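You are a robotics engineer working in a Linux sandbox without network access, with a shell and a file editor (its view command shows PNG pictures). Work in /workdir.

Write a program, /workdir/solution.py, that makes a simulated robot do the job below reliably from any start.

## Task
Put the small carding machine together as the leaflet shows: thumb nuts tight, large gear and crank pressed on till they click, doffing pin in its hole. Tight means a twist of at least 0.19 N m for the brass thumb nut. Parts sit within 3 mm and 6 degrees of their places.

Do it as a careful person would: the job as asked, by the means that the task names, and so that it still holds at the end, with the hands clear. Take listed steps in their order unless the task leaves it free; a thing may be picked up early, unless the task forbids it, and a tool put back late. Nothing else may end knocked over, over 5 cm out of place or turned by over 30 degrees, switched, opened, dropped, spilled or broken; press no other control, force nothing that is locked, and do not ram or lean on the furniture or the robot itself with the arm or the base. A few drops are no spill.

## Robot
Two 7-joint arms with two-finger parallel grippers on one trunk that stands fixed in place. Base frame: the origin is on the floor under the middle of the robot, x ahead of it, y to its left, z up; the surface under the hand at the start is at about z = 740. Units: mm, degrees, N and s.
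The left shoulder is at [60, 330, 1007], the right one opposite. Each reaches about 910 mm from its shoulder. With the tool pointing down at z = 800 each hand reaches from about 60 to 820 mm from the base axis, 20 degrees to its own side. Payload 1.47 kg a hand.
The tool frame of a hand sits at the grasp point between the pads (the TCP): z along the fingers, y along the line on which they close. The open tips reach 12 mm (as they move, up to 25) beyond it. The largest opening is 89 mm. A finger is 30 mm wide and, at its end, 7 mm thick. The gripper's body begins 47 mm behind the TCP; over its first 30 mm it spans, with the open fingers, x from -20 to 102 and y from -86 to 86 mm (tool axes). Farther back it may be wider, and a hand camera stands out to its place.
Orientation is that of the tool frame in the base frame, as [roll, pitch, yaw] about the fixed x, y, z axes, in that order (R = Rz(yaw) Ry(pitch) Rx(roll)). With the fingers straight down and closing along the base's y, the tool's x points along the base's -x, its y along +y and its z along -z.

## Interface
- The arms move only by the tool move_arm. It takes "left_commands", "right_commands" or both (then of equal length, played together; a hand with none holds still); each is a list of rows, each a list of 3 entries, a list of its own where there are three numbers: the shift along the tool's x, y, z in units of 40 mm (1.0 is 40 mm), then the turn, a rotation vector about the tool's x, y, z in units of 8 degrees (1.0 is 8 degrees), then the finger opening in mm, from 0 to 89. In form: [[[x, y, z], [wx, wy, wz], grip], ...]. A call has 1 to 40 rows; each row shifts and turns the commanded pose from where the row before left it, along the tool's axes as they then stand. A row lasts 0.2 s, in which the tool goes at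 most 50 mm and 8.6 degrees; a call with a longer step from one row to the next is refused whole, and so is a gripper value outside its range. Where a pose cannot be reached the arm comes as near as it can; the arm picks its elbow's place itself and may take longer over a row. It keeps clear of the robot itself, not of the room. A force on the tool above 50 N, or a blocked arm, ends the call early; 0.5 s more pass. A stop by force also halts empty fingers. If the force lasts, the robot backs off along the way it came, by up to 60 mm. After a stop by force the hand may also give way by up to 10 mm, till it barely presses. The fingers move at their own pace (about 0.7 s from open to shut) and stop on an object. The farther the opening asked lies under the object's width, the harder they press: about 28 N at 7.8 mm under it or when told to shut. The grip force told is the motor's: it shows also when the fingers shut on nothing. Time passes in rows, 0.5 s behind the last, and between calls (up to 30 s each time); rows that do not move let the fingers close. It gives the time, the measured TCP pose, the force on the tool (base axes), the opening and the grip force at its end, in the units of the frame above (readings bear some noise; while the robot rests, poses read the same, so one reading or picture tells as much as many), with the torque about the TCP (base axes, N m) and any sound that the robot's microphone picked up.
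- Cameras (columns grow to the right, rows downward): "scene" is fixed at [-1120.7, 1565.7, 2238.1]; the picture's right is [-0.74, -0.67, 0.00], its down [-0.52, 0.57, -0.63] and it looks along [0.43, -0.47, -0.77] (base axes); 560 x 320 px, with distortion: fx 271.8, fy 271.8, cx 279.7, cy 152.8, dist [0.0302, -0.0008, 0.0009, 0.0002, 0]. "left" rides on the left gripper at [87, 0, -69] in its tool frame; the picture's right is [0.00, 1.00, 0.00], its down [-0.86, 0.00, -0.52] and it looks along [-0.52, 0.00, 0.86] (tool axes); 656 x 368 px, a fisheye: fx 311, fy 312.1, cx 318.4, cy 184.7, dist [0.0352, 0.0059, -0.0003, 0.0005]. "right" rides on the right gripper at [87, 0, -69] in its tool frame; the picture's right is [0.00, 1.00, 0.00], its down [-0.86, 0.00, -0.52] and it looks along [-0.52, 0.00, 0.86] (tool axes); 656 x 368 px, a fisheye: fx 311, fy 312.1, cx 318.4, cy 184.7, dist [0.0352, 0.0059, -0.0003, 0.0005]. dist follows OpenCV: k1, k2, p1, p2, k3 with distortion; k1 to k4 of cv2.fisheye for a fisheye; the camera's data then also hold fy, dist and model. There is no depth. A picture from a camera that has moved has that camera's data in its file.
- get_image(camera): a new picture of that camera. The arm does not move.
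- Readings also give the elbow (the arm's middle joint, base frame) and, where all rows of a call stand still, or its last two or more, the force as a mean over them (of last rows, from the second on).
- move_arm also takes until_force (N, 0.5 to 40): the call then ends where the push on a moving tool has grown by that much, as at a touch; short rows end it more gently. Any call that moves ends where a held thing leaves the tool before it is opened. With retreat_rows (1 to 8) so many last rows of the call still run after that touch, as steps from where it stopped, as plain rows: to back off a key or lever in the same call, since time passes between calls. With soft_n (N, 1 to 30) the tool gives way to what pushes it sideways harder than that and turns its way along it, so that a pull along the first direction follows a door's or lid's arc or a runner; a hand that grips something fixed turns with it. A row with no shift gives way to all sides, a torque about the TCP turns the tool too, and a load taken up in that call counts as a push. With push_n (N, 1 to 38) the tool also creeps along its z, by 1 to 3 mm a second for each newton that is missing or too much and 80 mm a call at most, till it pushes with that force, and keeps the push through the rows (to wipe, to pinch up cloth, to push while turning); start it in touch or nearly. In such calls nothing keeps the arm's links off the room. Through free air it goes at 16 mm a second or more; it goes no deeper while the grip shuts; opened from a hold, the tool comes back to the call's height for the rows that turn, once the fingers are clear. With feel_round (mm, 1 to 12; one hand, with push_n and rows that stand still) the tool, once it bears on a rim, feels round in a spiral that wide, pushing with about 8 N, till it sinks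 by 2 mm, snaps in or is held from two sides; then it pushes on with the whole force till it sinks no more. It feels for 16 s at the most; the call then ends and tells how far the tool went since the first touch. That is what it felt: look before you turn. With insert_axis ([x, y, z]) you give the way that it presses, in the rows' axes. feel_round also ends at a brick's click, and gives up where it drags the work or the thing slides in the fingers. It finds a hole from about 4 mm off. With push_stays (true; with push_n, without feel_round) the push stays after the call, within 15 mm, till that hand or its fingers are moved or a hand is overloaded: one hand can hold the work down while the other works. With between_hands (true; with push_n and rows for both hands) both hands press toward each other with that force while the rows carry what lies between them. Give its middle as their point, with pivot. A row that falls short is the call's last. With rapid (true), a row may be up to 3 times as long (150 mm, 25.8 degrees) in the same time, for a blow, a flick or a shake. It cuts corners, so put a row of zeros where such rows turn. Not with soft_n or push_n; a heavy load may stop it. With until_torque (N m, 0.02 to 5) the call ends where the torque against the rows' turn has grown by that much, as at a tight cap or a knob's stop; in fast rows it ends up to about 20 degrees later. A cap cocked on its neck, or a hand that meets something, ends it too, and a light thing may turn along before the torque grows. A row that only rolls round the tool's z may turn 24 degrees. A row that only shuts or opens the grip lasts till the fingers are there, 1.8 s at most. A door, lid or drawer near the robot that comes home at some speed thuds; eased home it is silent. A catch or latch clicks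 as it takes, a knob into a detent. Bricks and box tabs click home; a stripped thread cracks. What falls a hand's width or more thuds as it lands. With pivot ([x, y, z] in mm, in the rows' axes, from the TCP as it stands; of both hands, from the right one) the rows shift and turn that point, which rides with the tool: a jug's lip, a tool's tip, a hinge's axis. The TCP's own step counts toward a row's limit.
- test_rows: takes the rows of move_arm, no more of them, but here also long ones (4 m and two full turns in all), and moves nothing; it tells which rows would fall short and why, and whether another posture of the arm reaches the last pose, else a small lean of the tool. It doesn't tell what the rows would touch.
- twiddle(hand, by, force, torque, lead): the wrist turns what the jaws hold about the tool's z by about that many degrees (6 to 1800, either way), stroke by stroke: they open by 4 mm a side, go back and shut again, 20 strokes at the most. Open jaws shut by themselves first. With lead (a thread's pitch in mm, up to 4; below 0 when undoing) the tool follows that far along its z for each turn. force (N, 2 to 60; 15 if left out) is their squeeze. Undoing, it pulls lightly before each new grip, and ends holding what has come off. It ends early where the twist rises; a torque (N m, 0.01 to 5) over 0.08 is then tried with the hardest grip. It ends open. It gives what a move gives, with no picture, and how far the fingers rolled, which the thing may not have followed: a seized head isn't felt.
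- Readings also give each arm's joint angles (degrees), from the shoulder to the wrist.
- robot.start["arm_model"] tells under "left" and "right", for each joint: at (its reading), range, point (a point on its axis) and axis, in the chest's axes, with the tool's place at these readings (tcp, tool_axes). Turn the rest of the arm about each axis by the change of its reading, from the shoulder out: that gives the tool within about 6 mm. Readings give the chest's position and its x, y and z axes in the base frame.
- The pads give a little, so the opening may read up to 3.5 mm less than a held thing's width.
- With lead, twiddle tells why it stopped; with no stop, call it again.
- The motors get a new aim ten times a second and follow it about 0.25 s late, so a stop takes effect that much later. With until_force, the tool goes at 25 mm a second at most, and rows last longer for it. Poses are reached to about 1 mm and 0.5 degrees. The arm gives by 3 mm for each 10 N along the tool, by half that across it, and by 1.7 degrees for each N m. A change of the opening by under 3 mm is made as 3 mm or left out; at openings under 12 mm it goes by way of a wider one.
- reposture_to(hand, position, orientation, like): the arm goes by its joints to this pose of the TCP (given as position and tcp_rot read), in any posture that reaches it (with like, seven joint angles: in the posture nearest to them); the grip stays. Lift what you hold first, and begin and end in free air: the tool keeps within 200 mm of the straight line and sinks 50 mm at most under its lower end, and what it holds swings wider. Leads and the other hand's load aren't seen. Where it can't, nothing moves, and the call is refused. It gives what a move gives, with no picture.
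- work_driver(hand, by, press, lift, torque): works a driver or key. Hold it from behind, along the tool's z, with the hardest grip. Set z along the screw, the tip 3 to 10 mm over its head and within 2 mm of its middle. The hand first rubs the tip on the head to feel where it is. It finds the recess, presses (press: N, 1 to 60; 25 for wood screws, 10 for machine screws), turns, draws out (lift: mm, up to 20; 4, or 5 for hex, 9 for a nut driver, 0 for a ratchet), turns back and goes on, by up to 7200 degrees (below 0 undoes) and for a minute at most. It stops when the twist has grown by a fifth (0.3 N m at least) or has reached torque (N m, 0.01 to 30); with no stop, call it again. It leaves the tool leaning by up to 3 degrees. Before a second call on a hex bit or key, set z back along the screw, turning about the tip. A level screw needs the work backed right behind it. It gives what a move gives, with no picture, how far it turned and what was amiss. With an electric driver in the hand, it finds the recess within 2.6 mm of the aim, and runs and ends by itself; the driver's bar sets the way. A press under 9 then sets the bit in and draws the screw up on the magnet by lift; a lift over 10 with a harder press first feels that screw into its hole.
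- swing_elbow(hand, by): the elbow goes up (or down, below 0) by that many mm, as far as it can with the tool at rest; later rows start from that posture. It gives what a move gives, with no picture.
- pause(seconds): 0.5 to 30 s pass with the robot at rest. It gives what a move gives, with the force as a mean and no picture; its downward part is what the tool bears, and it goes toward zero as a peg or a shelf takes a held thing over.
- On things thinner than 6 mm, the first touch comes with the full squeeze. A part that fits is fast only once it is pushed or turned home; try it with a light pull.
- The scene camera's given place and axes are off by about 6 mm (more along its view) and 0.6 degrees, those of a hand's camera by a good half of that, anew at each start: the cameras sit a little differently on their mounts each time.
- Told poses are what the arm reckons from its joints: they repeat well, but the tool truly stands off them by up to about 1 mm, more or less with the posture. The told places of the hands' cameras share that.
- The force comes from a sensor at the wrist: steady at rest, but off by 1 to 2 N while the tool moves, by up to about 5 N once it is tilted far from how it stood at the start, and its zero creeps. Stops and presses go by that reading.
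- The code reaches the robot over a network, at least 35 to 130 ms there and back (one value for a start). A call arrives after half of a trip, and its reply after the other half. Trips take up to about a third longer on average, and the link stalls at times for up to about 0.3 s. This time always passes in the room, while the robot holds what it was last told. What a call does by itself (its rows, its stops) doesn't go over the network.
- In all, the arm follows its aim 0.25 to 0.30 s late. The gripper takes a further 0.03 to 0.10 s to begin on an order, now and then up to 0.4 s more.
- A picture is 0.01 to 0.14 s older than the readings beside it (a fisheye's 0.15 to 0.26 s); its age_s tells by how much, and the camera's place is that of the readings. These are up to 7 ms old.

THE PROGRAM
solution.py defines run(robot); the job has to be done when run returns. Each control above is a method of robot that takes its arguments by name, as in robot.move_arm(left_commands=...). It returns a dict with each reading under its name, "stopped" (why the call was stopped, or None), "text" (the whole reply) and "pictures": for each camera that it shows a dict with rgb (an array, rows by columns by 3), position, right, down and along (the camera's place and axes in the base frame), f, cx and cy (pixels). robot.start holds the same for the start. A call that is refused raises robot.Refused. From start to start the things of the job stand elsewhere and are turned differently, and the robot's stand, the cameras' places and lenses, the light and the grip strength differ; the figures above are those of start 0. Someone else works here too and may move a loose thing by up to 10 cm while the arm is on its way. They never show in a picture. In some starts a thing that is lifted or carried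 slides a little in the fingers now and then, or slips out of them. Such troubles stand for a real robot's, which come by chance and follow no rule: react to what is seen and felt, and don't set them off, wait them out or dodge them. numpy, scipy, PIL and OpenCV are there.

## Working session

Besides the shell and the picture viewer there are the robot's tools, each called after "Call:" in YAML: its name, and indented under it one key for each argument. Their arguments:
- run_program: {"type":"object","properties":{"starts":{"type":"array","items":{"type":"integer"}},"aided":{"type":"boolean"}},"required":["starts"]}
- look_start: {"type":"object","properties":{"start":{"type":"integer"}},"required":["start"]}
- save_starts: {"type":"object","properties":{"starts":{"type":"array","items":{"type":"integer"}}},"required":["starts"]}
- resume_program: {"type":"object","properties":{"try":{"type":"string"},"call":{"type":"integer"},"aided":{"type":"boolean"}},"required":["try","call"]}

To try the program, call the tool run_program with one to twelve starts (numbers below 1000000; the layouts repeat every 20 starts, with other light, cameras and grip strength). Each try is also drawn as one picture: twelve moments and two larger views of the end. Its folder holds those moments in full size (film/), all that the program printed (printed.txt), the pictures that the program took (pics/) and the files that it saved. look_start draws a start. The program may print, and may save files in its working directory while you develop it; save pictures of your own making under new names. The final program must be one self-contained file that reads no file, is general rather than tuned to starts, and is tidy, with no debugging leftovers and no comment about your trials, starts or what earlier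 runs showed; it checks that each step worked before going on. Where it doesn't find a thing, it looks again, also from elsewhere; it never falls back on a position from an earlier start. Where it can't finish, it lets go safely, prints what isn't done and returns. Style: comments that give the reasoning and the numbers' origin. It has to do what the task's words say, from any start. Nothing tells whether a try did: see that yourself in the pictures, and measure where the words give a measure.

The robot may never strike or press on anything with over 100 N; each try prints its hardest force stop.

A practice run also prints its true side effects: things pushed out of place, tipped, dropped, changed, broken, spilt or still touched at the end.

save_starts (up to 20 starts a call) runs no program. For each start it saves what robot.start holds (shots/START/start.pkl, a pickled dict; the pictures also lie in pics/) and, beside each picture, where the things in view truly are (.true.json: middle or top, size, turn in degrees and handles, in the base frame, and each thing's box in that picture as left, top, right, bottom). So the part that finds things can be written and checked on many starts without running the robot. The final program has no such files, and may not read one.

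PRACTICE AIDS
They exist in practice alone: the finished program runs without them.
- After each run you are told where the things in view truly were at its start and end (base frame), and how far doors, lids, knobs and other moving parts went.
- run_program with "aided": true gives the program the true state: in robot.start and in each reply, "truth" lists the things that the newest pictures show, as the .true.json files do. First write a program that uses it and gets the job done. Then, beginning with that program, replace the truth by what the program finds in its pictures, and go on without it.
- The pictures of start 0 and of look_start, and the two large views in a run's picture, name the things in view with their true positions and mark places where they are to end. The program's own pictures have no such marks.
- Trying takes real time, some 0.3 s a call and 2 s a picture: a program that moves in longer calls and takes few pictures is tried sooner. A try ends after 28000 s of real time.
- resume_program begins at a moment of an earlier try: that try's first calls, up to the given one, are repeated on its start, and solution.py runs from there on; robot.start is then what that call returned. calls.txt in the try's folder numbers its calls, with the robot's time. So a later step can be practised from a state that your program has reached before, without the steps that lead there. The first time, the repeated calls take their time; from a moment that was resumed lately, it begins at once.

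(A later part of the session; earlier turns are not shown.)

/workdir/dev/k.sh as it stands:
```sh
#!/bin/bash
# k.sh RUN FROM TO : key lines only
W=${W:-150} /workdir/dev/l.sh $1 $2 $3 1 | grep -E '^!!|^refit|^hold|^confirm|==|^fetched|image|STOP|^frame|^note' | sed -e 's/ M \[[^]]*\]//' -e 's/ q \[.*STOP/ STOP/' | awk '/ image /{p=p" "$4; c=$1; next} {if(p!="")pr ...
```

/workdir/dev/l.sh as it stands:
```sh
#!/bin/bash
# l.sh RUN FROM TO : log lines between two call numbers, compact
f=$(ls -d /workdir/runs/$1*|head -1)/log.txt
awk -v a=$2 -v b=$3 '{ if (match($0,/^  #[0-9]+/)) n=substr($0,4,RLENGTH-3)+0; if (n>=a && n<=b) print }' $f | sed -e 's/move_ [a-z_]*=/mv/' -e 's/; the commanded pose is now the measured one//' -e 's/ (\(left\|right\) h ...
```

```bash
cd /workdir; W=170 dev/l.sh 029_start196 575 660 | cut -c1-170
```

```text
  #575 t965 l repos [562.1,155.4,949.5] [179.9,-0.2,8.4] F [0.1,0.4,-0.1] w 11.9 0.1 q [22,12,-3,104,1,63,27]
  #576 t967 l repos [564.9,269.3,950.2] [179.9,-0.1,90] F [0,0.4,0.1] w 11.9 0 q [9,8,-2,110,0,62,97]
  #577 t968 l mv2 [565,268.9,950] [179.9,-0.1,89.8] F [0.1,0.2,-0.1] w 11.9 0 q [9,8,-2,110,0,62,97]
  #579 t970 l repos [610.8,246,950.1] [180,-0.1,38.9] F [0.1,0.4,-0.2] w 11.9 0 q [10,17,-1,98,0,65,47]
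  #580 t972 l repos [645.4,229.5,949.6] [180,0.1,-0.2] F [-0.5,0.4,-0.4] w 11.9 0.1 q [9,25,0,87,0,68,10]
  #581 t973 l mv2 [645.2,229.7,949.9] [-180,0,0] F [-0.2,0.2,-0.4] w 11.9 0.1 q [9,25,0,87,0,68,10]
  #583 t974 l repos [607.2,195.6,949.8] [-179.9,0,-43.3] F [-0.1,0.3,0.1] w 11.9 0 q [12,19,2,96,-1,66,-29]
  #584 t976 l repos [564.8,159.1,949.7] [-179.9,0,-89.9] F [0.2,0.1,-0.2] w 11.9 0.1 q [17,13,2,104,-1,63,-71]
  #585 t977 l mv2 [564.7,159,950.2] [-179.9,0,-90] F [-0.2,0.3,0.1] w 11.9 0 q [17,13,2,104,-1,63,-71]
  #587 t979 l repos [525.7,209.4,949.8] [-179.8,0,-139.8] F [0.1,0.1,-0.2] w 11.9 0.1 q [10,3,4,116,0,60,-125]
  #588 t980 l mv2 [525.8,209.1,949.7] [-179.8,0,-139.7] F [-0.2,0.2,-0.1] w 11.9 0 q [11,3,4,116,0,60,-125]
  #590 t982 l repos [467.7,253.6,1027] [-179.8,0,-103.8] F [-0.3,0.1,-0.1] w 11.9 0.1 q [8,-12,3,120,1,72,-94]
  #591 t984 l repos [409.7,297.2,1104.4] [-179.8,-0.1,-67.8] F [0.3,0.3,0] w 11.9 0 q [2,-24,3,118,1,86,-64]
  #592 t985 l repos [351.6,341.4,1181.7] [-179.7,-0.2,-31.9] F [-0.2,0,0] w 11.9 0.1 q [-3,-31,0,110,0,101,-34]
  #593 t986 l repos [300,380.4,1250] [179.7,0,0.1] F [-0.1,0.2,-0.2] w 11.9 0.1 q [-12,-32,0,97,0,115,-12]
  #594 t988 l mv2 [299.9,380.1,1250] [179.8,0,0] F [0.1,0,-0.2] w 11.9 0 q [-12,-32,0,97,0,115,-12]
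  #595 t990 r repos [350.3,-339.9,1224.9] [-179.8,0.2,0.2] F [1,0.5,-0.1] w 13.3 0 q [-2,-27,0,99,0,108,-2]
  #596 t990 r repos [400,-300.8,1200.2] [-179.9,0.3,0.2] F [0.6,0.6,-0.5] w 13.3 0 q [5,-20,0,98,0,102,5]
  #597 t993 r mv6 [399.8,-299.7,1130.1] [-180,-0.5,-0.4] F [0.9,0.5,0] w 13.3 0 q [5,-25,0,115,0,90,5]
  #598 t996 r repos [380.5,-249.9,1130.6] [180,0,135.1] F [1.1,0.5,0] w 13.3 0 q [16,-27,-1,116,0,91,-120]
  #599 t998 r pause seconds=0.5 [380.3,-250.3,1130.5] [-180,0,135] F [1.3,0.5,0] w 13.3 0.1 q [16,-27,-1,116,0,91,-120]
  #601 t1000 r repos [480.4,-129.4,1130.2] [-179.9,-0.1,89.9] F [1.1,0.6,-0.2] w 13.3 0.1 q [22,-1,4,91,0,90,-64]
  #602 t1001 r pause seconds=0.5 [480.3,-129.9,1130.1] [-179.9,-0.1,89.9] F [0.9,0.6,-0.3] w 13.3 0 q [22,-1,4,91,0,90,-65]
  #604 t1004 r repos [620.1,-240,1130.7] [-179.8,0,0] F [1.2,0.5,-0.3] w 13.3 0 q [10,23,-1,60,1,97,9]
  #605 t1005 r pause seconds=0.5 [620,-239.9,1130.3] [-179.9,0,0.1] F [1,0.8,-0.2] w 13.3 0 q [10,23,-1,60,1,97,9]
  #607 t1007 r repos [479.9,-330.6,1130.3] [-179.9,0.1,-90.2] F [1.2,0.7,-0.2] w 13.3 0.1 q [-1,-10,1,101,0,89,90]
  #608 t1008 r pause seconds=0.5 [480.1,-329.9,1130] [180,0.1,-90.1] F [1.2,0.7,-0.1] w 13.3 0.1 q [-1,-10,1,101,0,89,90]
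  #610 t1010 r repos [380.2,-300.1,1130.5] [-179.8,0,-134.9] F [1.3,0.6,-0.1] w 13.3 0.1 q [6,-29,-1,117,0,92,141]
  #611 t1011 r pause seconds=0.5 [380.2,-300,1130.3] [-179.8,0,-134.8] F [1.1,0.8,-0.1] w 13.3 0 q [6,-29,-1,117,0,92,141]
  #613 t1015 r repos [359.7,-329.7,1130.4] [-179.9,0,0.2] F [1.2,0.8,-0.2] w 13.3 0 q [0,-33,0,120,0,93,0]
  #614 t1017 r repos [421,-234.8,1096.4] [-179.9,0,-16.3] F [1.1,0.7,-0.2] w 13.3 0.1 q [14,-20,1,116,0,84,31]
  #615 t1019 r repos [473.2,-153.5,1067.5] [-180,-0.1,-30.7] F [1.2,0.7,-0.1] w 13.3 0.2 q [23,-6,0,107,0,79,54]
  #616 t1020 r repos [527,-70.5,1037] [179.8,0,-44.8] F [1.1,0.8,-0.1] w 13.3 0.1 q [26,11,4,92,-1,77,74]
  #617 t1021 r repos [557.3,-23.5,1020.5] [179.9,-0.2,-53.4] F [1.1,0.8,0] w 13.3 0.1 q [32,22,0,80,0,79,85]
  #618 t1024 r mv6 [557.3,-22.7,949.2] [-179.7,0.1,-53.3] F [1,0.5,0] w 13.3 0 q [31,23,0,90,0,67,85]
  #620 t1029 r repos [557.3,-22.7,950] [-180,-0.2,116.6] F [1.2,0.7,-0.2] w 13.3 0 q [31,23,1,90,0,68,-85]
  #621 t1030 r mv2 [557.3,-22.8,950] [-180,-0.2,116.5] F [1.1,0.7,-0.3] w 13.3 0.1 q [31,23,1,90,0,68,-85]
  #623 t1032 r repos [565.7,-143,949.9] [179.9,-0.1,65] F [1.2,0.8,-0.1] w 13.3 0 q [20,14,0,102,0,64,-45]
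  #624 t1034 r repos [573,-262.5,950.4] [-179.9,0,13.1] F [0.9,1.1,-0.3] w 13.3 0 q [7,10,0,108,0,62,-6]
  #625 t1035 r repos [581.6,-381.4,950.2] [-180,0.2,-38.7] F [1,0.7,0] w 13.3 0.1 q [-3,11,-3,106,1,63,32]
  #626 t1037 r repos [589,-501,950.2] [-179.9,0.1,-90] F [1.3,0.9,0.1] w 13.3 0 q [-17,17,-1,98,0,65,72]
  #627 t1038 r mv2 [589.2,-500.7,950.3] [-180,0,-89.9] F [1.3,0.8,-0.2] w 13.3 0 q [-17,17,-1,98,0,65,72]
  #629 t1040 r repos [634.9,-477.8,950.5] [-180,0.2,-38.9] F [1.1,0.7,-0.3] w 13.3 0 q [-14,25,0,86,0,69,24]
  #630 t1042 r repos [669,-460.6,949.4] [180,-0.1,0] F [1.1,1.1,-0.3] w 13.3 0 q [-12,31,0,77,0,72,-12]
  #631 t1043 r mv2 [668.9,-460.7,950.2] [-180,0,0] F [1.2,0.8,0] w 13.3 0.2 q [-12,31,0,77,0,72,-12]
  #633 t1045 r repos [630.6,-427.3,950] [179.8,-0.1,43.3] F [1.3,0.7,-0.1] w 13.3 0.1 q [-11,22,1,92,-1,67,-53]
  #634 t1046 r repos [588.9,-390.5,950] [179.8,0,90.1] F [1.4,0.6,-0.1] w 13.3 0.1 q [-9,13,2,104,-1,63,-96]
  #635 t1048 r mv2 [589.1,-390.7,949.9] [179.9,0,90] F [1.3,0.7,-0.1] w 13.3 0 q [-9,13,2,104,-1,63,-96]
  #637 t1050 r repos [549.2,-440.4,950.3] [180,0,140.2] F [1.2,0.8,-0.4] w 13.3 0 q [-16,7,4,112,0,62,-152]
  #638 t1051 r mv2 [549.3,-440.9,950.1] [-180,0,140] F [1.3,0.7,0] w 13.3 0.1 q [-16,7,4,111,0,62,-152]
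frame right True <[558.3,-22.8,740] hx0.6 z[0,0,1]> by [0.9,0.5,0,-0,0,0.3] w 0.55
found frame <[558.3,-22.8,740] hx0.6 z[0,0,1]> 0.55
found tray <[595.2,229.1,740] hx0.7 z[0,0,1]> 0.57
found tray <[619.1,-460.7,740] hx4.9 z[-0,0,1]> 0.55
found large gear <[516.9,-411,746.3] hx0 z[0.008,-0.001,1]> 0.62
found small gear <[543,-517.5,746] hx0 z[0.004,0.003,1]> 0.64
found roller <[692.9,-389,767.4] hx-85.3 z[-0.997,-0.082,-0.01]> 0.44
found crank <[487.2,-512.6,745.9] hx-84.6 z[-0.004,0.016,1]> 0.61
found brush <[682.4,244.2,747.3] hx90.7 z[0,0.005,1]> 0.65
found rail <[624,333.2,754.1] hx0.8 z[-0.002,0.042,0.999]> 0.65
found rail <[624.6,289.7,753.3] hx0.8 z[-0.001,-0.006,1]> 0.6
found rack <[586.8,154.9,746.3] hx0.8 z[-0.015,0.003,1]> 0.61
found pin <[586.6,121.5,744.8] hx0 z[0.035,-0.03,0.999]> 0.51
found post <[585.7,193.8,760.5] hx0 z[0.004,-0,1]> 0.62
found post <[586.3,157.7,760.7] hx0 z[0.003,0.002,1]> 0.61
found nut <[461.4,343.7,746.7] hx-105.3 z[0.002,-0.051,0.999]> 0.7
found nut <[456.6,229.5,746] hx0.3 z[0.021,-0.01,1]> 0.61
found nut <[409.2,272,752.8] hx-86.3 z[-0.998,-0.064,0.013]> 0.68
found nut <[458,179.2,746.6] hx-0 z[-0.005,0.013,1]> 0.58
mount [87.2,0.6,-70.5] [-30.92,0.15,90.01]
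mount [83.64,1.22,-67.41] [-31.24,-0.03,89.73]
room [380,-725] [1145,535] 850
  #640 t1083 r repos [573.7,-310.1,973.2] [179.9,0.1,113.9] F [1.4,0.6,-0.1] w 13.3 0 q [-6,8,9,106,-1,66,-111]
  #641 t1084 r repos [597.3,-180.2,995.7] [-180,0,87.6] F [1.5,0.3,-0.1] w 13.3 0 q [14,16,2,92,-1,72,-72]
  #642 t1086 r repos [614.1,-92.7,1011.8] [180,-0.1,70.2] F [1.7,0.9,-0.2] w 13.3 0 q [21,26,3,75,-1,79,-46]
  #643 t1087 r repos [622.4,-48.9,1019.2] [180,-0.1,61.5] F [1.6,0.8,0.4] w 13.3 0.1 q [25,33,2,63,-1,84,-34]
  #644 t1088 r mv2 [622.2,-48.9,1018.7] [180,-0.1,61.6] F [1.4,0.6,-0.2] w 13.3 0 q [25,33,2,63,-1,84,-34]
  #646 t1090 r repos [622,-49.1,1018.7] [-179.9,0,-8.4] F [1.3,0.8,0] w 13.3 0 q [27,33,-2,63,1,84,34]
  #647 t1092 r mv2 [622.1,-49.2,1018.3] [-179.9,0,-8.2] F [1.5,0.8,-0.1] w 13.3 0.1 q [27,33,-1,63,1,84,34]
refit drum False <[657.5,-22.7,845.2] hx-14.6 z[-0.016,-0.601,-0.799]> by [0,0,0,0,0,0] w 0.35 [0.21,0.26]
  #649 t1106 r repos [621.8,-49.2,1018.3] [-179.9,0,-73.5] F [1.3,0.9,-0.1] w 13.3 0 q [28,33,-2,63,1,84,100]
  #650 t1108 r mv4 [621.8,-49.5,980.4] [-179.9,0,-73.4] F [1.5,0.8,0] w 13.3 0 q [28,32,-2,71,1,77,100]
  #652 t1111 r repos [621.9,-49.5,980] [-180,-0.1,26.6] F [2,0.9,-0.3] w 13.3 0 q [26,32,1,71,0,77,0]
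  #653 t1112 r mv2 [621.8,-49.4,980.1] [-180,-0.1,26.6] F [1.7,0.7,-0.2] w 13.3 0.1 q [26,32,1,71,0,77,0]
  #655 t1115 r repos [621.5,-49,980.1] [179.9,-0.1,126.6] F [1.6,0.8,-0.1] w 13.3 0.1 q [25,32,2,71,-1,77,-100]
  #656 t1117 r mv4 [621.2,-49.7,950] [180,-0.1,126.5] F [1.6,0.8,-0.1] w 13.3 0.1 q [25,32,2,75,-1,72,-99]
refit drum True <[657.7,-22.3,844.4] hx178.6 z[0.014,0.603,0.798]> by [0.2,0.4,-0.8,28.9,141.5,-107.2] w 0.51 [0.5,0.46,0.52]
  #658 t1135 r repos [622.5,-38.8,1004.6] [-180,-0.1,86.5] F [1.6,0.9,-0.1] w 13.3 0 q [27,34,0,64,0,82,-59]
  #659 t1137 r repos [622.2,-32,1037.8] [179.9,-0.2,62.8] F [1.6,0.7,-0.2] w 13.3 0 q [29,36,-3,54,2,89,-36]
  #660 t1138 r mv2 [622.4,-32.5,1038] [180,-0.2,63] F [1.5,0.8,-0.3] w 13.3 0 q [29,36,-3,54,2,89,-36]
```

```bash
cd /workdir; W=170 dev/l.sh 029_start196 440 548 | cut -c1-190
```

```text
  #440 t729 r mv3 [608.6,-498.7,819.4] [130.1,-0.1,4.8] F [-0.5,1.7,-0.8] w 19.6 0.1 q [1,32,-4,109,-64,55,40]
  #441 t731 r mv7 until_f=5 [610.7,-515.7,804.3] [130.1,-0.1,4.9] F [-0.4,1.8,-0.6] w 19.6 0 q [0,34,-5,108,-65,53,40]
  #442 t732 r mv2 [610.6,-516,804.4] [130,-0.1,4.8] F [-0.8,1.5,0.1] w 7.7 28 q [0,34,-5,108,-66,53,40]
  #443 t736 r mv13 until_f=15 [610.6,-514.9,839.6] [130,0,4.9] F [-0.4,1.6,-4.8] w 7.7 27.7 q [0,30,-5,108,-64,55,36]
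fetched drum right final False tilt 50 goal <[694.5,-245,794] hx-90 z[-1,0,0]>
  #444 t738 r mv4 [610.9,-514.7,898.9] [130,0.1,4.9] F [-0.4,1.4,-4.9] w 7.7 27.6 q [0,23,-4,108,-60,58,30]
  #445 t740 r mv7 [604.5,-355.5,899.9] [129.9,0,2.3] F [-0.7,1.8,-4.9] w 7.7 27.7 q [13,27,3,102,-52,76,38]
  #446 t741 r repos [605.5,-355.7,898.9] [129.8,0.1,2.3] F [-0.6,1.6,-4.9] w 7.7 28.2 q [17,27,-2,101,-50,75,37]
  #447 t743 r mv6 [601.7,-238.3,899.8] [130.1,-0.1,-0.2] F [-0.3,1.4,-4.9] w 7.7 28 q [26,36,2,86,-44,88,42]
  #448 t744 r repos [600.9,-239.5,899.5] [130,0,-0.2] F [-0.6,1.7,-4.8] w 7.7 27.9 q [27,36,0,87,-43,87,41]
  #449 t746 r mv6 [601.2,-239.5,833.1] [130.1,0.1,0.3] F [-0.6,1.4,-4.7] w 7.7 28.5 q [27,41,-1,89,-44,81,46]
  #450 t749 r mv15 until_f=7.1 [602,-237.7,805] [129.8,-1.2,-0.2] F [-1.5,1.3,-1.8] w 7.7 27.7 q [28,44,-1,88,-44,79,49] STOP 13: touch
  #451 t750 r mv2 [602.4,-238.7,805.3] [130,-0.2,-0.2] F [-0.3,1.5,-0.7] w 13.3 0 q [27,44,-1,88,-44,79,48]
  #452 t752 r mv5 [601.5,-203.8,833.7] [130,-0.1,-0.2] F [-0.4,1.6,-0.8] w 13.3 0 q [30,45,0,82,-42,85,46]
  #453 t753 r mv3 [601.8,-203.5,884.2] [130.1,-0.2,-0.2] F [-0.4,1.4,-0.7] w 13.3 0 q [30,40,0,81,-41,89,43]
  #454 t755 r repos [633.1,-219.7,911.7] [150.1,-2.9,-10.9] F [-0.1,0.7,0] w 13.3 0 q [20,36,2,78,-28,82,41]
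  #455 t756 r repos [658.9,-233.7,933.9] [166.8,-2.2,-20.2] F [0.6,0.6,-0.3] w 13.3 0.1 q [14,33,0,76,-12,76,38]
  #456 t757 r repos [679.6,-245.1,952.9] [179.7,0,-27.1] F [0.7,0.5,0] w 13.3 0.1 q [7,32,1,75,-1,73,36]
  #457 t758 r mv2 [679.7,-245.2,952.6] [179.7,0,-27.1] F [0.6,0.6,-0.2] w 13.3 0.1 q [7,32,1,75,-1,73,36]
  #459 t760 r repos [680.1,-245.5,952.7] [-179.8,0.1,43.1] F [0.8,0.6,0] w 13.3 0 q [7,32,1,75,0,73,-35]
  #460 t762 r mv2 [680.1,-245.2,953.1] [-179.9,0.1,43] F [0.8,0.4,0.1] w 13.3 0.1 q [7,32,1,75,0,73,-35]
refit drum True <[693.1,-252.8,794] hx-92.6 z[-0.999,0.046,0]> by [-1.4,-7.8,0,0,0,-2.6] w 0.54 [0.48,0.49]
  #462 t772 r repos [612.8,-269.3,1005.5] [-179.9,0,35.5] F [0.7,0.4,-0.1] w 13.3 0 q [7,16,0,91,0,74,-29]
  #463 t774 r repos [546,-292.7,1057.3] [180,-0.2,27.8] F [0.8,0.5,0.2] w 13.3 0 q [6,1,-2,100,0,78,-24]
  #464 t775 r repos [467.8,-320.5,1118.6] [-179.8,-0.2,19] F [0.4,0.6,0.3] w 13.3 0.1 q [4,-13,-3,106,0,87,-17]
  #465 t776 r repos [378.4,-352,1188.6] [-179.9,-0.4,8.8] F [0.9,0.1,-0.4] w 13.3 0 q [-3,-26,0,105,0,100,-12]
  #466 t777 r repos [299.9,-379.5,1249.9] [-179.8,-0.1,0.1] F [0.9,0.5,0] w 13.3 0 q [-11,-32,-1,97,0,114,-11]
  #467 t779 r mv2 [300.3,-380.3,1250.5] [-179.8,0.1,0.1] F [0.9,0.5,-0.1] w 13.3 0 q [-11,-32,-1,97,0,115,-12]
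  #468 t780 l repos [349.6,301.3,1204.6] [-179.7,0,9.5] F [0.4,0.4,0] w 11.9 0.1 q [6,-29,0,104,0,105,15]
  #469 t782 l repos [414.6,200.9,1147.7] [-180,0,22.1] F [0.4,0.3,-0.3] w 11.9 0.1 q [20,-17,0,105,0,92,42]
  #470 t783 l repos [471.9,111.3,1096] [-179.9,0.1,32.9] F [0.2,0.3,-0.1] w 11.9 0.1 q [22,-2,6,98,0,84,61]
  #471 t784 l repos [521.6,33.3,1051.7] [179.9,0,42.8] F [0.3,0.4,-0.2] w 11.9 0.1 q [32,14,0,86,0,80,76]
  #472 t786 l repos [558.5,-23.5,1020.2] [-180,0.1,49.6] F [0.4,0.2,0.1] w 11.9 0.1 q [35,28,0,70,0,82,85]
  #473 t788 l mv6 [557,-23,950.4] [179.9,0.1,49.5] F [0.1,0.5,0] w 11.9 0.1 q [35,28,0,82,0,70,85]
  #475 t792 l repos [557.5,-23.5,950.3] [-179.9,-0.1,-120.2] F [0.1,0.5,0.1] w 11.9 0 q [34,28,1,81,0,70,-84]
  #476 t793 l mv2 [557.5,-23.5,950.3] [-179.9,-0.1,-120.1] F [0.2,0.3,0] w 11.9 0 q [34,28,1,81,0,70,-84]
frame left True <[557.7,-23.7,740] hx0.3 z[0,0,1]> by [-0.3,-0.5,0,-0,-0,-0.3] w 0.75
  #478 t797 l repos [533.2,-114.5,952.5] [179.7,0,-148.2] F [0.3,0.1,0] w 11.9 0.1 q [42,38,1,65,-1,77,-104]
  #479 t798 l mv2 [532.9,-114.9,953.4] [179.8,-0.1,-148] F [0.2,0.1,-0.2] w 11.9 0 q [42,38,1,65,-1,77,-104]
  #481 t804 l repos [532.9,-115.1,953] [180,0.2,-42.9] F [0.3,0.3,-0.4] w 11.9 0 q [44,38,-1,65,1,77,0]
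  #482 t806 l repos [533.4,-114.6,953.4] [-180,0,61.6] F [0.3,0.5,-0.4] w 11.9 0.2 q [45,38,-2,65,2,76,104]
  #483 t808 l mv2 [533.4,-115.4,953.3] [-180,0,61.7] F [0,0.4,-0.2] w 11.9 0 q [45,38,-2,65,2,77,104]
refit drum True <[692.2,-253.7,793.7] hx-93.2 z[-0.998,0.056,0]> by [-0.9,-1,-0.3,0,0,-0.6] w 0.58 [0.5,0.66]
  #485 t819 l repos [545.3,-134.2,940.3] [-172.4,11.9,85.9] F [0,0.7,-0.6] w 11.9 0 q [40,44,-1,60,15,77,120]
  #486 t820 l repos [557.7,-152.9,927.9] [-159.5,19,113] F [0.5,0.7,-0.9] w 11.9 0.1 q [36,44,0,64,29,69,136]
  #487 t821 l repos [568.2,-169.7,917.5] [-146.9,20.3,137] F [0.1,0.4,-0.9] w 11.9 0 q [35,42,0,73,43,58,145]
  #488 t822 l repos [576.4,-184,907.9] [-136.6,17.5,157.4] F [-0.1,0,-0.6] w 11.9 0.2 q [35,41,2,80,55,46,151]
  #489 t823 l repos [584.8,-197.8,899.2] [-128.2,11.5,176.2] F [-0.3,0.3,-0.6] w 11.9 0 q [38,41,1,84,72,36,155]
  #490 t824 l repos [590.6,-205.4,893] [-124.5,6.7,-173.3] F [-0.6,0.5,-0.9] w 11.9 0.1 q [40,42,1,85,83,31,156]
  #491 t826 l repos [590.3,-205.7,823.1] [-124.5,6.8,-173.4] F [-0.2,0.3,-0.4] w 11.9 0 q [39,49,2,83,90,30,146]
  #492 t827 l mv2 [590.3,-205.8,823.1] [-124.5,6.8,-173.4] F [-0.3,0.3,-0.2] w 19.9 0.1 q [39,49,2,83,90,30,146]
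refit drum True <[691.9,-253.6,794.6] hx-92.9 z[-0.999,0.05,-0]> by [-0.3,0.2,0.9,-0,-0,0.3] w 0.54 [0.53,0.59,0.41]
  #494 t828 l mv3 [594,-224.5,811.1] [-124.5,6.8,-172.9] F [-0.2,0.3,-0.1] w 19.9 0 q [41,53,2,78,90,28,148]
  #495 t830 l mv7 until_f=5 [598.5,-243,799.8] [-124.5,6.8,-172.9] F [-0.2,0.3,-0.5] w 19.9 0 q [42,58,2,72,88,28,151]
  #496 t832 l mv2 [598.4,-242.9,799.6] [-124.5,6.8,-172.9] F [-1,0.7,-0.3] w 7.7 27.9 q [42,58,2,72,88,28,151]
  #497 t835 l mv13 until_f=15 [597,-243.4,833.9] [-124.4,6.8,-172.8] F [-0.2,0,-4.7] w 7.7 28.2 q [42,54,1,74,86,28,154]
fetched drum left final True tilt 55.88 goal <[617.7,-23.3,818] hx0.3 z[0.005,-1,0]>
  #498 t837 l mv4 [572.5,-216.2,896.5] [-124.6,7.5,-173.2] F [-0.4,0.3,-4.2] w 7.3 28.2 q [42,40,1,87,84,28,155]
  #499 t839 l repos [572.9,-217,896] [-124.3,6.7,-172.7] F [-0.6,-0.1,-4.6] w 7.3 27.9 q [42,40,1,87,85,28,156]
  #500 t840 l mv4 [552.9,-196.6,945.2] [-124.6,7,-173.1] F [-0.4,0.4,-4.5] w 7.3 27.6 q [42,30,1,95,81,29,159]
  #501 t841 l repos [553.5,-196.8,945.8] [-124.6,7,-173.1] F [0.1,0.3,-4.4] w 7.3 28 q [42,30,1,95,81,29,159]
  #502 t843 l mv4 [528.5,-169.8,1007] [-124.3,6.6,-172.7] F [-0.4,0.1,-4.8] w 7.3 27.9 q [42,19,0,103,76,30,166]
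  #503 t844 l repos [529.2,-170.3,1007.8] [-124.3,6.6,-172.7] F [-0.1,0.1,-4.8] w 7.3 27.7 q [42,19,0,103,76,30,166]
  #504 t846 l mv7 [536.9,-165.8,1007.6] [-133,21.4,163.7] F [0,0.1,-4.7] w 7.3 28 q [40,22,-2,96,62,42,152]
  #505 t847 l repos [536.7,-165.8,1007.7] [-133,21.4,163.7] F [0,0.3,-4.6] w 7.3 28.5 q [40,22,-2,96,62,42,152]
  #506 t849 l mv8 [545.9,-159.7,1008.3] [-151.2,31.2,131.2] F [-0.1,0.3,-4.9] w 7.3 27.9 q [38,28,-3,84,46,54,136]
  #507 t850 l repos [545.5,-159.9,1007.9] [-151.4,31.5,131.1] F [-0.3,0.3,-4.8] w 7.3 28.4 q [38,28,-3,84,46,54,135]
  #508 t852 l mv8 [554.5,-154.7,1007.8] [-173.9,30.3,94.4] F [0.1,0.3,-4.3] w 7.3 28 q [39,32,-3,73,32,62,117]
  #509 t853 l repos [554.8,-154.5,1007.8] [-173.9,30.3,94.5] F [0.3,0.3,-4.5] w 7.3 28 q [39,32,-3,73,32,62,117]
  #510 t855 l mv9 [563.2,-147.8,1008.2] [167.4,16.9,59.3] F [-0.2,0.4,-4.4] w 7.3 28.2 q [41,33,-3,70,18,63,94]
  #511 t856 l repos [563.9,-148.1,1007.5] [167.6,16.6,59.4] F [-0.3,0.8,-4.3] w 7.3 28 q [41,34,-3,69,18,63,94]
  #512 t859 l mv9 [574.3,-142,1008.1] [166.2,-2.4,30.8] F [-0.1,0.4,-4] w 7.3 27.8 q [44,36,-3,64,4,66,71]
  #513 t860 l repos [574.6,-141.9,1007.9] [166.4,-2.6,30.8] F [-0.3,0.5,-4.5] w 7.3 27.8 q [42,36,0,64,2,66,72]
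  #514 t862 l mv6 [579,-137,1006.2] [175.8,-10.9,14.3] F [-0.2,0.5,-3.8] w 7.3 27.1 q [45,42,-1,53,-7,76,59]
  #515 t863 l repos [579.7,-137.3,1007.4] [175.8,-10.9,14.3] F [-0.1,0.3,-4] w 7.3 27.3 q [45,42,-1,53,-7,76,59]
  #516 t866 l mv8 [589.6,-131.9,1007.8] [-164.4,-17,-14.6] F [0,0.2,-4.1] w 7.3 27.3 q [50,49,-4,42,-20,84,37]
  #517 t866 l repos [589.4,-132.1,1007.9] [-164.4,-17,-14.6] F [-0.2,0.2,-3.8] w 7.3 28 q [50,49,-4,42,-20,84,37]
  #518 t868 l mv7 [597.3,-125.8,1007] [-146.2,-13.7,-41.6] F [0.1,0.7,-3.3] w 7.7 27.8 q [54,44,-6,56,-33,76,20]
  #519 t869 l repos [597.7,-126.2,1007.4] [-146.1,-13.7,-41.5] F [-0.3,0.5,-3.5] w 7.7 28 q [52,44,-1,55,-36,77,21]
  #520 t871 l mv6 [604.2,-121.8,1007.9] [-133.3,-5.3,-61.3] F [0,0.1,0.9] w 0 22.5 q [54,38,-3,68,-48,68,10] STOP 6: the held thing left the tool
!! Trying again,as the left arm did not get through: stopped in row 6: the held thing left the tool.
  #521 t872 l mv2 [604.3,-121.8,1008.4] [-133.3,-5.4,-61.3] F [-0.5,0.2,0.7] w 11.9 0 q [54,38,-3,68,-48,68,10]
  #522 t875 l mv11 until_f=10 [573.7,-135,1038.6] [-133.3,-5.4,-61.3] F [-0.2,0,0.5] w 11.9 0.1 q [57,36,-2,67,-47,72,10]
  #523 t877 l repos [568.9,-105.9,1033.2] [-144.6,0.5,-76.3] F [-0.5,-0.1,0.7] w 11.9 0.1 q [50,26,0,80,-36,62,-12]
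  #524 t878 l repos [564.7,-76.2,1028.7] [-157,3.7,-91.9] F [-0.5,0.5,0.2] w 11.9 0.1 q [44,22,1,83,-21,61,-40]
  #525 t879 l repos [560.4,-47.1,1024.1] [-170.1,3.1,-107.9] F [-0.1,0.4,0.3] w 11.9 0 q [38,24,2,79,-8,70,-66]
  #526 t881 l repos [557.7,-23.9,1019.9] [179.9,-0.1,-120.6] F [0.1,0.6,0] w 11.9 0.1 q [32,28,5,70,-2,82,-84]
  #527 t882 l mv6 [557.6,-22.9,949.7] [-179.9,0.1,-120] F [0.2,0.5,-0.2] w 11.9 0.1 q [34,28,2,82,-1,70,-84]
  #529 t887 l repos [557.2,-23.7,950] [180,0.2,49.6] F [0.2,0.4,0.1] w 11.9 0 q [37,28,-2,81,1,70,84]
  #530 t888 l mv2 [557.3,-23.5,949.9] [180,0.2,49.5] F [0.1,0.4,0] w 11.9 0.1 q [37,28,-2,81,1,70,84]
frame left True <[557.4,-23.3,740] hx0.3 z[0,0,1]> by [-0.3,0.4,0,0,0,-0] w 0.58
  #532 t889 l repos [577.2,-52.5,950.3] [-179.9,0.2,59.7] F [-0.5,0.4,0.1] w 11.9 0.1 q [37,37,-1,68,1,75,96]
  #533 t890 l repos [583.5,-62.6,950] [180,0.1,62.9] F [0,0.4,-0.2] w 11.9 0 q [38,40,-1,64,1,77,99]
  #534 t891 l mv2 [583.3,-62.5,950.2] [180,0.1,62.8] F [0,0.5,-0.1] w 11.9 0 q [38,40,-1,64,1,77,99]
  #536 t894 l repos [583.8,-63.2,950.2] [-180,0,-37] F [-0.1,0.5,-0.3] w 11.9 0 q [36,40,1,63,-1,77,0]
  #537 t896 l mv2 [583.8,-63.1,950.3] [-180,0,-36.9] F [-0.4,0.2,-0.3] w 11.9 0 q [36,40,1,63,-1,77,0]
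  #539 t898 l repos [584,-62.4,949.9] [-179.9,0,-136.7] F [-0.1,0.5,0] w 11.9 0.1 q [37,40,0,64,0,77,-100]
  #540 t900 l mv2 [583.8,-62.6,949.7] [-180,0,-136.8] F [0.1,0.2,0] w 11.9 0 q [37,40,0,64,0,77,-100]
refit drum False <[584,-48.4,794] hx0 z[0,-1,0]> by [0,0,0,0,0,0] w 0.54 [0.1,0.15,0.15]
  #542 t917 l repos [558.1,-10.8,975.8] [179.9,-0.1,-117.1] F [-0.3,0.2,0.2] w 11.9 0 q [34,26,1,80,0,74,-83]
  #543 t919 l repos [531.2,40.6,1001.2] [-179.9,-0.1,-97.6] F [-0.1,0.4,-0.1] w 11.9 0 q [34,15,-2,92,1,72,-66]
  #544 t920 l repos [494.5,113.4,1037.5] [179.8,-0.1,-70.4] F [0,0.1,0.2] w 11.9 0.1 q [32,1,-6,104,0,75,-44]
  #545 t922 l repos [446.9,206.6,1083.6] [179.9,-0.1,-34.9] F [-0.2,0.2,-0.2] w 11.9 0 q [18,-14,0,112,0,82,-17]
  #546 t923 l repos [399.7,299.9,1129.8] [179.8,0,-0.1] F [0,0.5,-0.1] w 11.9 0 q [5,-25,0,114,0,91,5]
  #547 t924 l mv2 [399.9,299.5,1129.8] [179.8,0.1,-0.2] F [-0.1,0.4,0] w 11.9 0.1 q [5,-25,0,114,0,91,5]
  #548 t927 l repos [380.2,249.7,1129.8] [-179.9,0.1,-134.9] F [-0.3,0.2,-0.2] w 11.9 0 q [16,-27,-1,116,-1,91,-120]
```

```bash
cd /workdir; ls runs/029_start196/state*; cat dev/build.py; cat dev/debug.py 2>/dev/null | head -120; ls dev; W=170 dev/k.sh 029_start196 60 445 | grep -vE '^(confirm|hold)' | cut -c1-200 | tail -30
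```

```text
runs/029_start196/state_189.pkl
runs/029_start196/state_229.pkl
runs/029_start196/state_269.pkl
runs/029_start196/state_305.pkl
runs/029_start196/state_363.pkl
runs/029_start196/state_407.pkl
runs/029_start196/state_89.pkl
"""build.py [--final] [--from RUNDIR CALL] extra.py..."""
import sys,glob,pickle,base64,zlib,os
os.chdir('/workdir'); a=sys.argv[1:]
src=''.join(open(f).read().rstrip('\n')+'\n\n\n' for f in sorted(glob.glob('src/*.py')))
if a[:1]==['--final']: out=src.rstrip('\n')+'\n'
else:
    out=src
    if a[:1]==['--from']:
        d=glob.glob(f'runs/{a[1]}*')[0]
        out+=f"_N0={a[2]}\n_STATE='{base64.b64encode(zlib.compress(open(f'{d}/state_{a[2]}.pkl','rb').read())).decode()}'\n"; a=a[3:]
    else: out+='_STATE=None\n'
    if a[:1]==['--until']: out+=f'_UNTIL={a[1]}\n'; a=a[2:]
    out+=open('dev/debug.py').read()+''.join(open(f).read() for f in a)
compile(out,'s','exec'); open('solution.py','w').write(out); print(len(out.split('\n')),'lines')
# ---- development only ----
import pickle as _pk, base64 as _b64, time as _time, zlib as _zl, traceback as _tb
_LOG=open('log.txt','w'); _PICS=open('pics.stream','wb'); _N=[globals().get('_N0',0)]; _NP=[0]; _JOB=[]; _T0=_time.time()
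def _f(x):
    if isinstance(x,np.ndarray) and x.shape==(4,4): return f'<{np.round(x[:3,3],1).tolist()} hx{heading(x[:3,0]):.1f} z{np.round(x[:3,2],3).tolist()}>'
    if isinstance(x,(np.ndarray,float,np.floating)): return np.round(x,2).tolist()
    if isinstance(x,(list,tuple)) and x and isinstance(x[0],(float,np.floating)): return np.round(x,2).tolist()
    return x
def log(*a): print(' '.join(str(_f(x)) for x in a).replace(', ',','),file=_LOG,flush=True)
class _Spy:
    def __init__(s,robot):
        s._r=robot; s.start=robot.start; s.Refused=robot.Refused
        if _STATE: s.start=dict(robot.pause(seconds=0.5)); _N[0]+=1; s.start['pictures']={k:dict(right=X,down=Y,along=Z,position=X) for k in('left','right')}
    def __getattr__(s,name):
        def call(**k):
            _N[0]+=1
            try: r=getattr(s._r,name)(**k)
            except s.Refused as e: log(f'  #{_N[0]} {name} REFUSED',e); raise
            side=k.get('hand') or k.get('camera') or ('right' if 'right_commands' in k and 'left_commands' not in k else 'left' if 'left_commands' in k else getattr(s,'_side') if '_side' in s.__dict__ else 'left')
            s._side=side
            opts={a:(len(b) if 'commands' in a else _f(b)) for a,b in k.items() if a not in('hand','camera','position','orientation','like','insert_axis')}
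            extra=[l for l in r['text'].split('\n') if l and not l.startswith(('left_','right_','chest','t:','stops so far')) and 'joints allow' not in l]
            if name in('get_image',): log(f'  #{_N[0]} image {side} P{_NP[0]}',r.get(side+'_position'))
            elif side+'_position' in r: log(f'  #{_N[0]} t{r["t"]:.0f} {side[0]} {name[:5]}',*[f'{a[:7]}={b}' for a,b in opts.items()],r[side+'_position'],r[side+'_tcp_rot'],'F',r[side+'_ft_force'],'M',r[side+'_wrist_torque'],'w',r[side+'_width'],r[side+'_grip_force'],'q',[round(q) for q in r[side+'_joint angles']],'ely',round(r[side+'_elbow'][1]),*[e.replace('stopped in row','STOP').replace('the force on the tool changed by as much as was asked; the commanded pose now lies on the row','touch').replace("'s line, as far along as the tool got",'')[:260] for e in extra])
            else: log(f'  #{_N[0]} {name}',*extra)
            if 'left_commands' in k and 'right_commands' in k: log('        r',r['right_position'],r['right_tcp_rot'],'F',r['right_ft_force'],'M',r['right_wrist_torque'],'w',r['right_width'],'q',[round(q) for q in r['right_joint angles']],'ely',round(r['right_elbow'][1]))
            return r
        return call
def _spylook(s):
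    data=s.robot.get_image(camera=s.side)['pictures'][s.side]; c=dict(data); c['rgb']=cv2.imencode('.png',data['rgb'])[1]; j=_JOB[0]
    c.update(tcp=(s.T[:3,3],s.T[:3,:3]),hand=s.side,width=s.width,v2=1,mount=s.mount,tint=s.tint,call=_N[0],things=[(t.kind.name,t.T,t.seat is not None) for t in j.things],held=j.things.index(s.held) if s.held in j.things else None)
    _pk.dump(c,_PICS); _PICS.flush(); p=Picture(data,s.T,s.width,s.mount,s.tint); p.number=_NP[0]; _NP[0]+=1
    return p
Arm.look=_spylook
def checkpoint(job,step):
    st=dict(things=[(t.kind.name,t.T,t.seat,t.worth) for t in job.things],room=job.room.__dict__,known=job.frame_known_to and job.frame_known_to.side,
        arms={a.side:dict(mount=a.mount,grip=a.grip,tint=a.tint) for a in job.arms},step=step,call=_N[0])
    _pk.dump(st,open(f'state_{_N[0]}.pkl','wb')); log(f'== STEP {step} {"frame" if step==0 else "end" if step>len(SEATS) else SEATS[step-1].name} call {_N[0]} real {_time.time()-_T0:.0f} cpu {_time.process_time():.0f}')
def restore(job,st):
    job.things=[]
    for n,T,seat,w in st['things']: t=Thing(KINDS[n].shape,T,KINDS[n],w); t.seat=seat; job.things.append(t)
    job.frame,job.trays=job.things[0],job.things[1:3]; job.room=Room.__new__(Room); job.room.__dict__.update(st['room'])
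    for a in job.arms:
        a.__dict__.update(st['arms'][a.side])
        if a.mount[0,3]<50: a.mount=pose((87,0,-69),Rotation.from_euler('xyz',(-31.13,0,90),degrees=True).as_matrix())@a.mount
    job.frame_known_to={a.side:a for a in job.arms}.get(st['known']); return st['step']
def _trace(cls,name,after,before=None):
    f=getattr(cls,name)
    def g(s,*a,**k):
        b=before(s,*a) if before else None; r=f(s,*a,**k); after(s,r,b,*a); return r
    setattr(cls,name,g)
def _d(A,B): return np.r_[A[:3,3]-B[:3,3],rotation_vector(A@inverse(B))].round(1)
_trace(Inspector,'refit',lambda s,r,b,t,P,*a: log('refit',t.kind.name,r,t.T,'by',_d(t.T,b),'w',t.worth,[worth(t.kind,t.T,[p],s.others(t)) for p in P]),lambda s,t,*a:t.T)
_trace(Inspector,'fit_frame',lambda s,r,b,arm,P: log('frame',arm.side,r,s.frame.T,'by',_d(s.frame.T,b),'w',s.frame.worth),lambda s,*a:s.frame.T)
_trace(Inspector,'find_parts',lambda s,r,b,*a: [log('found',t.kind.name,t.T,t.worth) for t in s.things if t.seat is None]+[log('mount',a.mount[:3,3],Rotation.from_matrix(a.mount[:3,:3]).as_euler('xyz',degrees=True)) for a in s.arms]+[log('room',s.room.low,s.room.high,s.room.foot.min())])
def _hold(s,r,b,arm):
    D=arm.hold@inverse(b); p=[0,0,finger_tip(arm.width)-5]; bl=r.blinds.pop(); ag=[agreement(arm.held.shape,arm.T@h,[r],within=2) for h in (b,arm.hold)]; r.blinds.append(bl)
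    log('hold',arm.held.kind.name,apply(D,p)-p,rotation_vector(D),'agree',ag,'frame',agreement(FRAME,s.frame.T,[r],s.others(s.frame)))
_trace(Assembler,'check_hold',_hold,lambda s,arm:arm.hold)
_trace(Assembler,'fetch',lambda s,r,b,seat: log('fetched',seat.name,r.arm.side,'final',r.grasp.final,'tilt',tilt_of(r.arm.T),'goal',r.goal))
_ins=Assembler.insert
def _insert(s,seat,move):
    arm=move.arm; rd=arm.read; last=[None]
    def read(reply):
        r=rd(reply)
        if arm.held:
            d=_d(inverse(s.frame.T)@arm.held.T,inverse(s.frame.T)@move.goal)
            if np.linalg.norm(d[:3])<seat.lead+12: log('     rel',d)
        return r
    arm.read=read
    try: return _ins(s,seat,move)
    finally: del arm.read
Assembler.insert=_insert
_conf=Assembler.inspect
def _confirm(s,seat):
    global worth
    w=worth; t=s.placed[0]
    def spy(k,T,P,o,*_):
        v=w(k,T,P,o)
        if k is t.kind: log('confirm',k.name,_d(inverse(s.frame.T)@T,t.seat),'w',v)
        return v
    worth=spy
    try: return _conf(s,seat)
    finally: worth=w
Assembler.inspect=_confirm
_print=print
def print(*a,**k):
    if 'file' in k: return _print(*a,**k)
    log('!!',*a)
    if '_DROP' not in globals() or 'Trying' not in str(a[0]): _print(f'#{_N[0]}',*[str(x).replace('Trying again, as the ','')[:90] for x in a])
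_RNG=np.random.default_rng(); _DROPPED=set()
def _drops():
    tr=Arm.travel
    def travel(s,goals,pace=1,**o):
        t=s.held
        if t and not o and t.seat is None and t.kind.name!='frame' and id(t) not in _DROPPED:
            _DROPPED.add(id(t))
            if _RNG.random()<_DROP.get(t.kind.name,_DROP['']):
                P=[(n,T) for n,(A,B) in enumerate(zip([s.T,*goals],goals)) for T in s.path(A,B,45,8)]; k=int(_RNG.integers(0,len(P))); a=max(k-3,0)
                if a: tr(s,goals[:P[a][0]]+[P[a][1]],pace)
                R=s.rows_through(([T for n,T in P]+[P[-1][1]]*3)[a+(a>0):k+3])
                for r in R[-3:]: r[2]=min(89,s.width+14)
                s.play(R); s.rest(); log('!! DROP',t.kind.name,t.T,'in frame',apply(inverse(_JOB[0].frame.T),t.middle)); s.jaws(0)
                raise Trouble('dropped '+t.kind.name)
        return tr(s,goals,pace,**o)
    Arm.travel=travel
def run(robot):
    if '_DROP' in globals(): _drops()
    robot=_Spy(robot); job=Assembler(robot); _JOB.append(job)
    steps=[job.place_frame]+[functools.partial(job.build,seat) for seat in SEATS]; k=0
    try:
        if _STATE: k=restore(job,_pk.loads(_zl.decompress(_b64.b64decode(_STATE))))
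        else: job.survey()
        while k<min(len(steps),globals().get('_UNTIL',99)):
            checkpoint(job,k)
            try: job.attempt(steps[k])
            except Trouble as e:
                if '_DROP' not in globals() or k<10: raise
                print('SKIPPED step',k,e); job.recover()
            k+=1
armx.py
ba.py
base.py
build.py
cam.py
debug.py
drop.py
e1.py
e2.py
e3.py
e4.py
e5.py
e6.py
e7.py
e8.py
ed.py
k.sh
l.sh
lib.py
par.sh
s1.py
s2.py
v.py
x.py
fetched block left final True tilt 0.22 goal <[538.9,-84.7,802.2] hx0.3 z[0,0,1]>
(#288 P47) hold block [-0.23,0.09,-0.05] [-0.01,-0.17,0.02] agree [0.68,0.75] frame 0.6
(#299 P48 P49) frame left True <[557.5,-23.5,740] hx0.3 z[0,0,1]> by [-0.1,0.2,0,0,0,0] w 0.73
(#305 P50 P51) confirm block [0.3,-0,0.3,0.3,0.1,0.2] w 0.61
== STEP 4 block call 305 real 676 cpu 51
(#313 P52 P53) refit block True <[527.7,149.5,746.4] hx84.5 z[-0,-0,1]> by [0.4,0.4,0,0.5,0,0.1] w 0.54 [0.56,0.5]
(#316 P54) refit block True <[527.7,149.5,746.4] hx84.5 z[-0,-0,1]> by [0,-0,-0,0,-0,0] w 0.55 [0.55,0.5,0.55]
fetched block left final False tilt 0.3 goal <[520,395,740] hx0 z[0,0,1]>
  #325 t542 l mv15 until_f=3.8 [520.9,385.9,773.4] [179.8,-0.3,-90.1] F [0.3,0.1,0.1] w 31.8 28.1 STOP 14: touch
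(#333 P55 P56) refit block True <[521,394.1,740.7] hx-0.6 z[-0,-0,1]> by [1,-0.9,0.7,0,-0,-0.6] w 0.57 [0.59,0.53]
(#336 P57) refit block True <[521,394.2,740.8] hx-0.6 z[-0,-0,1]> by [-0,0.1,0.2,-0,-0,0] w 0.58 [0.58,0.53,0.61]
fetched block left final True tilt 0.32 goal <[538.1,37.4,802.2] hx0.3 z[0,0,1]>
(#345 P58) hold block [-0.21,0.04,0.12] [0,-0.19,0.04] agree [0.68,0.69] frame 0.55
  #348 t600 l mv8 until_f=5 [538.5,37.7,837.5] [180,-0.1,0.1] F [0.2,0.5,-0.1] w 24.8 28 STOP 8: touch
(#357 P59 P60) frame left True <[557.5,-23.5,740] hx0.4 z[0,0,1]> by [0,-0,0,-0,0,0] w 0.69
(#363 P61 P62) confirm block [0.2,0,0,0,0,-0.3] w 0.56
== STEP 5 pan call 363 real 874 cpu 81
(#371 P63 P64) refit pan True <[705.3,159.8,747] hx-89.3 z[0,-0,1]> by [-0.5,0.3,1,0.2,0.2,-0.1] w 0.66 [0.64,0.67]
(#374 P65) refit pan True <[705.3,159.9,746.8] hx-89.3 z[-0,-0,1]> by [-0,0.1,-0.2,-0,-0,0] w 0.65 [0.63,0.66,0.65]
fetched pan left final True tilt 0.22 goal <[460.5,-24.1,795.2] hx0.4 z[0,0,1]>
(#385 P66) hold pan [0.06,0.13,-0.32] [-0.03,-0.02,0.08] agree [0.74,0.8] frame 0.67
  #389 t660 l mv8 until_f=3 [412.6,-24.7,832.8] [-179.9,0.1,90.5] F [0.7,0.6,-0.9] w 2.8 25.5 STOP 3: touch
  #390 t662 l mv6 until_f=4.9 [412.7,-25.2,829.3] [180,-0.1,90.4] F [-0.3,1.2,2.3] w 2.8 24.9 STOP 6: touch
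(#400 P67 P68) frame left True <[557.7,-23.5,740] hx0.3 z[0,0,1]> by [0.2,0,0,0,-0,-0] w 0.74
(#407 P69 P70) confirm pan [-0.7,-0.6,0.5,0,-0,-0.1] w 0.59
== STEP 6 drum call 407 real 946 cpu 84
(#423 P71 P72) frame right True <[557.9,-23.1,740] hx0.6 z[0,0,1]> by [0.3,0.3,-0,0,-0,0.3] w 0.75
(#433 P73 P74) refit drum True <[704,-513.8,799.9] hx-85.1 z[-0.996,-0.086,0]> by [0.3,-0.2,0.2,-0,0.1,0.5] w 0.56 [0.49,0.55]
(#439 P75) refit drum True <[703.8,-513.8,799.9] hx-85 z[-0.996,-0.087,0]> by [-0.2,0.1,-0.1,-0,0,0.1] w 0.55 [0.49,0.6,0.46]
fetched drum right final False tilt 50 goal <[694.5,-245,794] hx-90 z[-1,0,0]>
```

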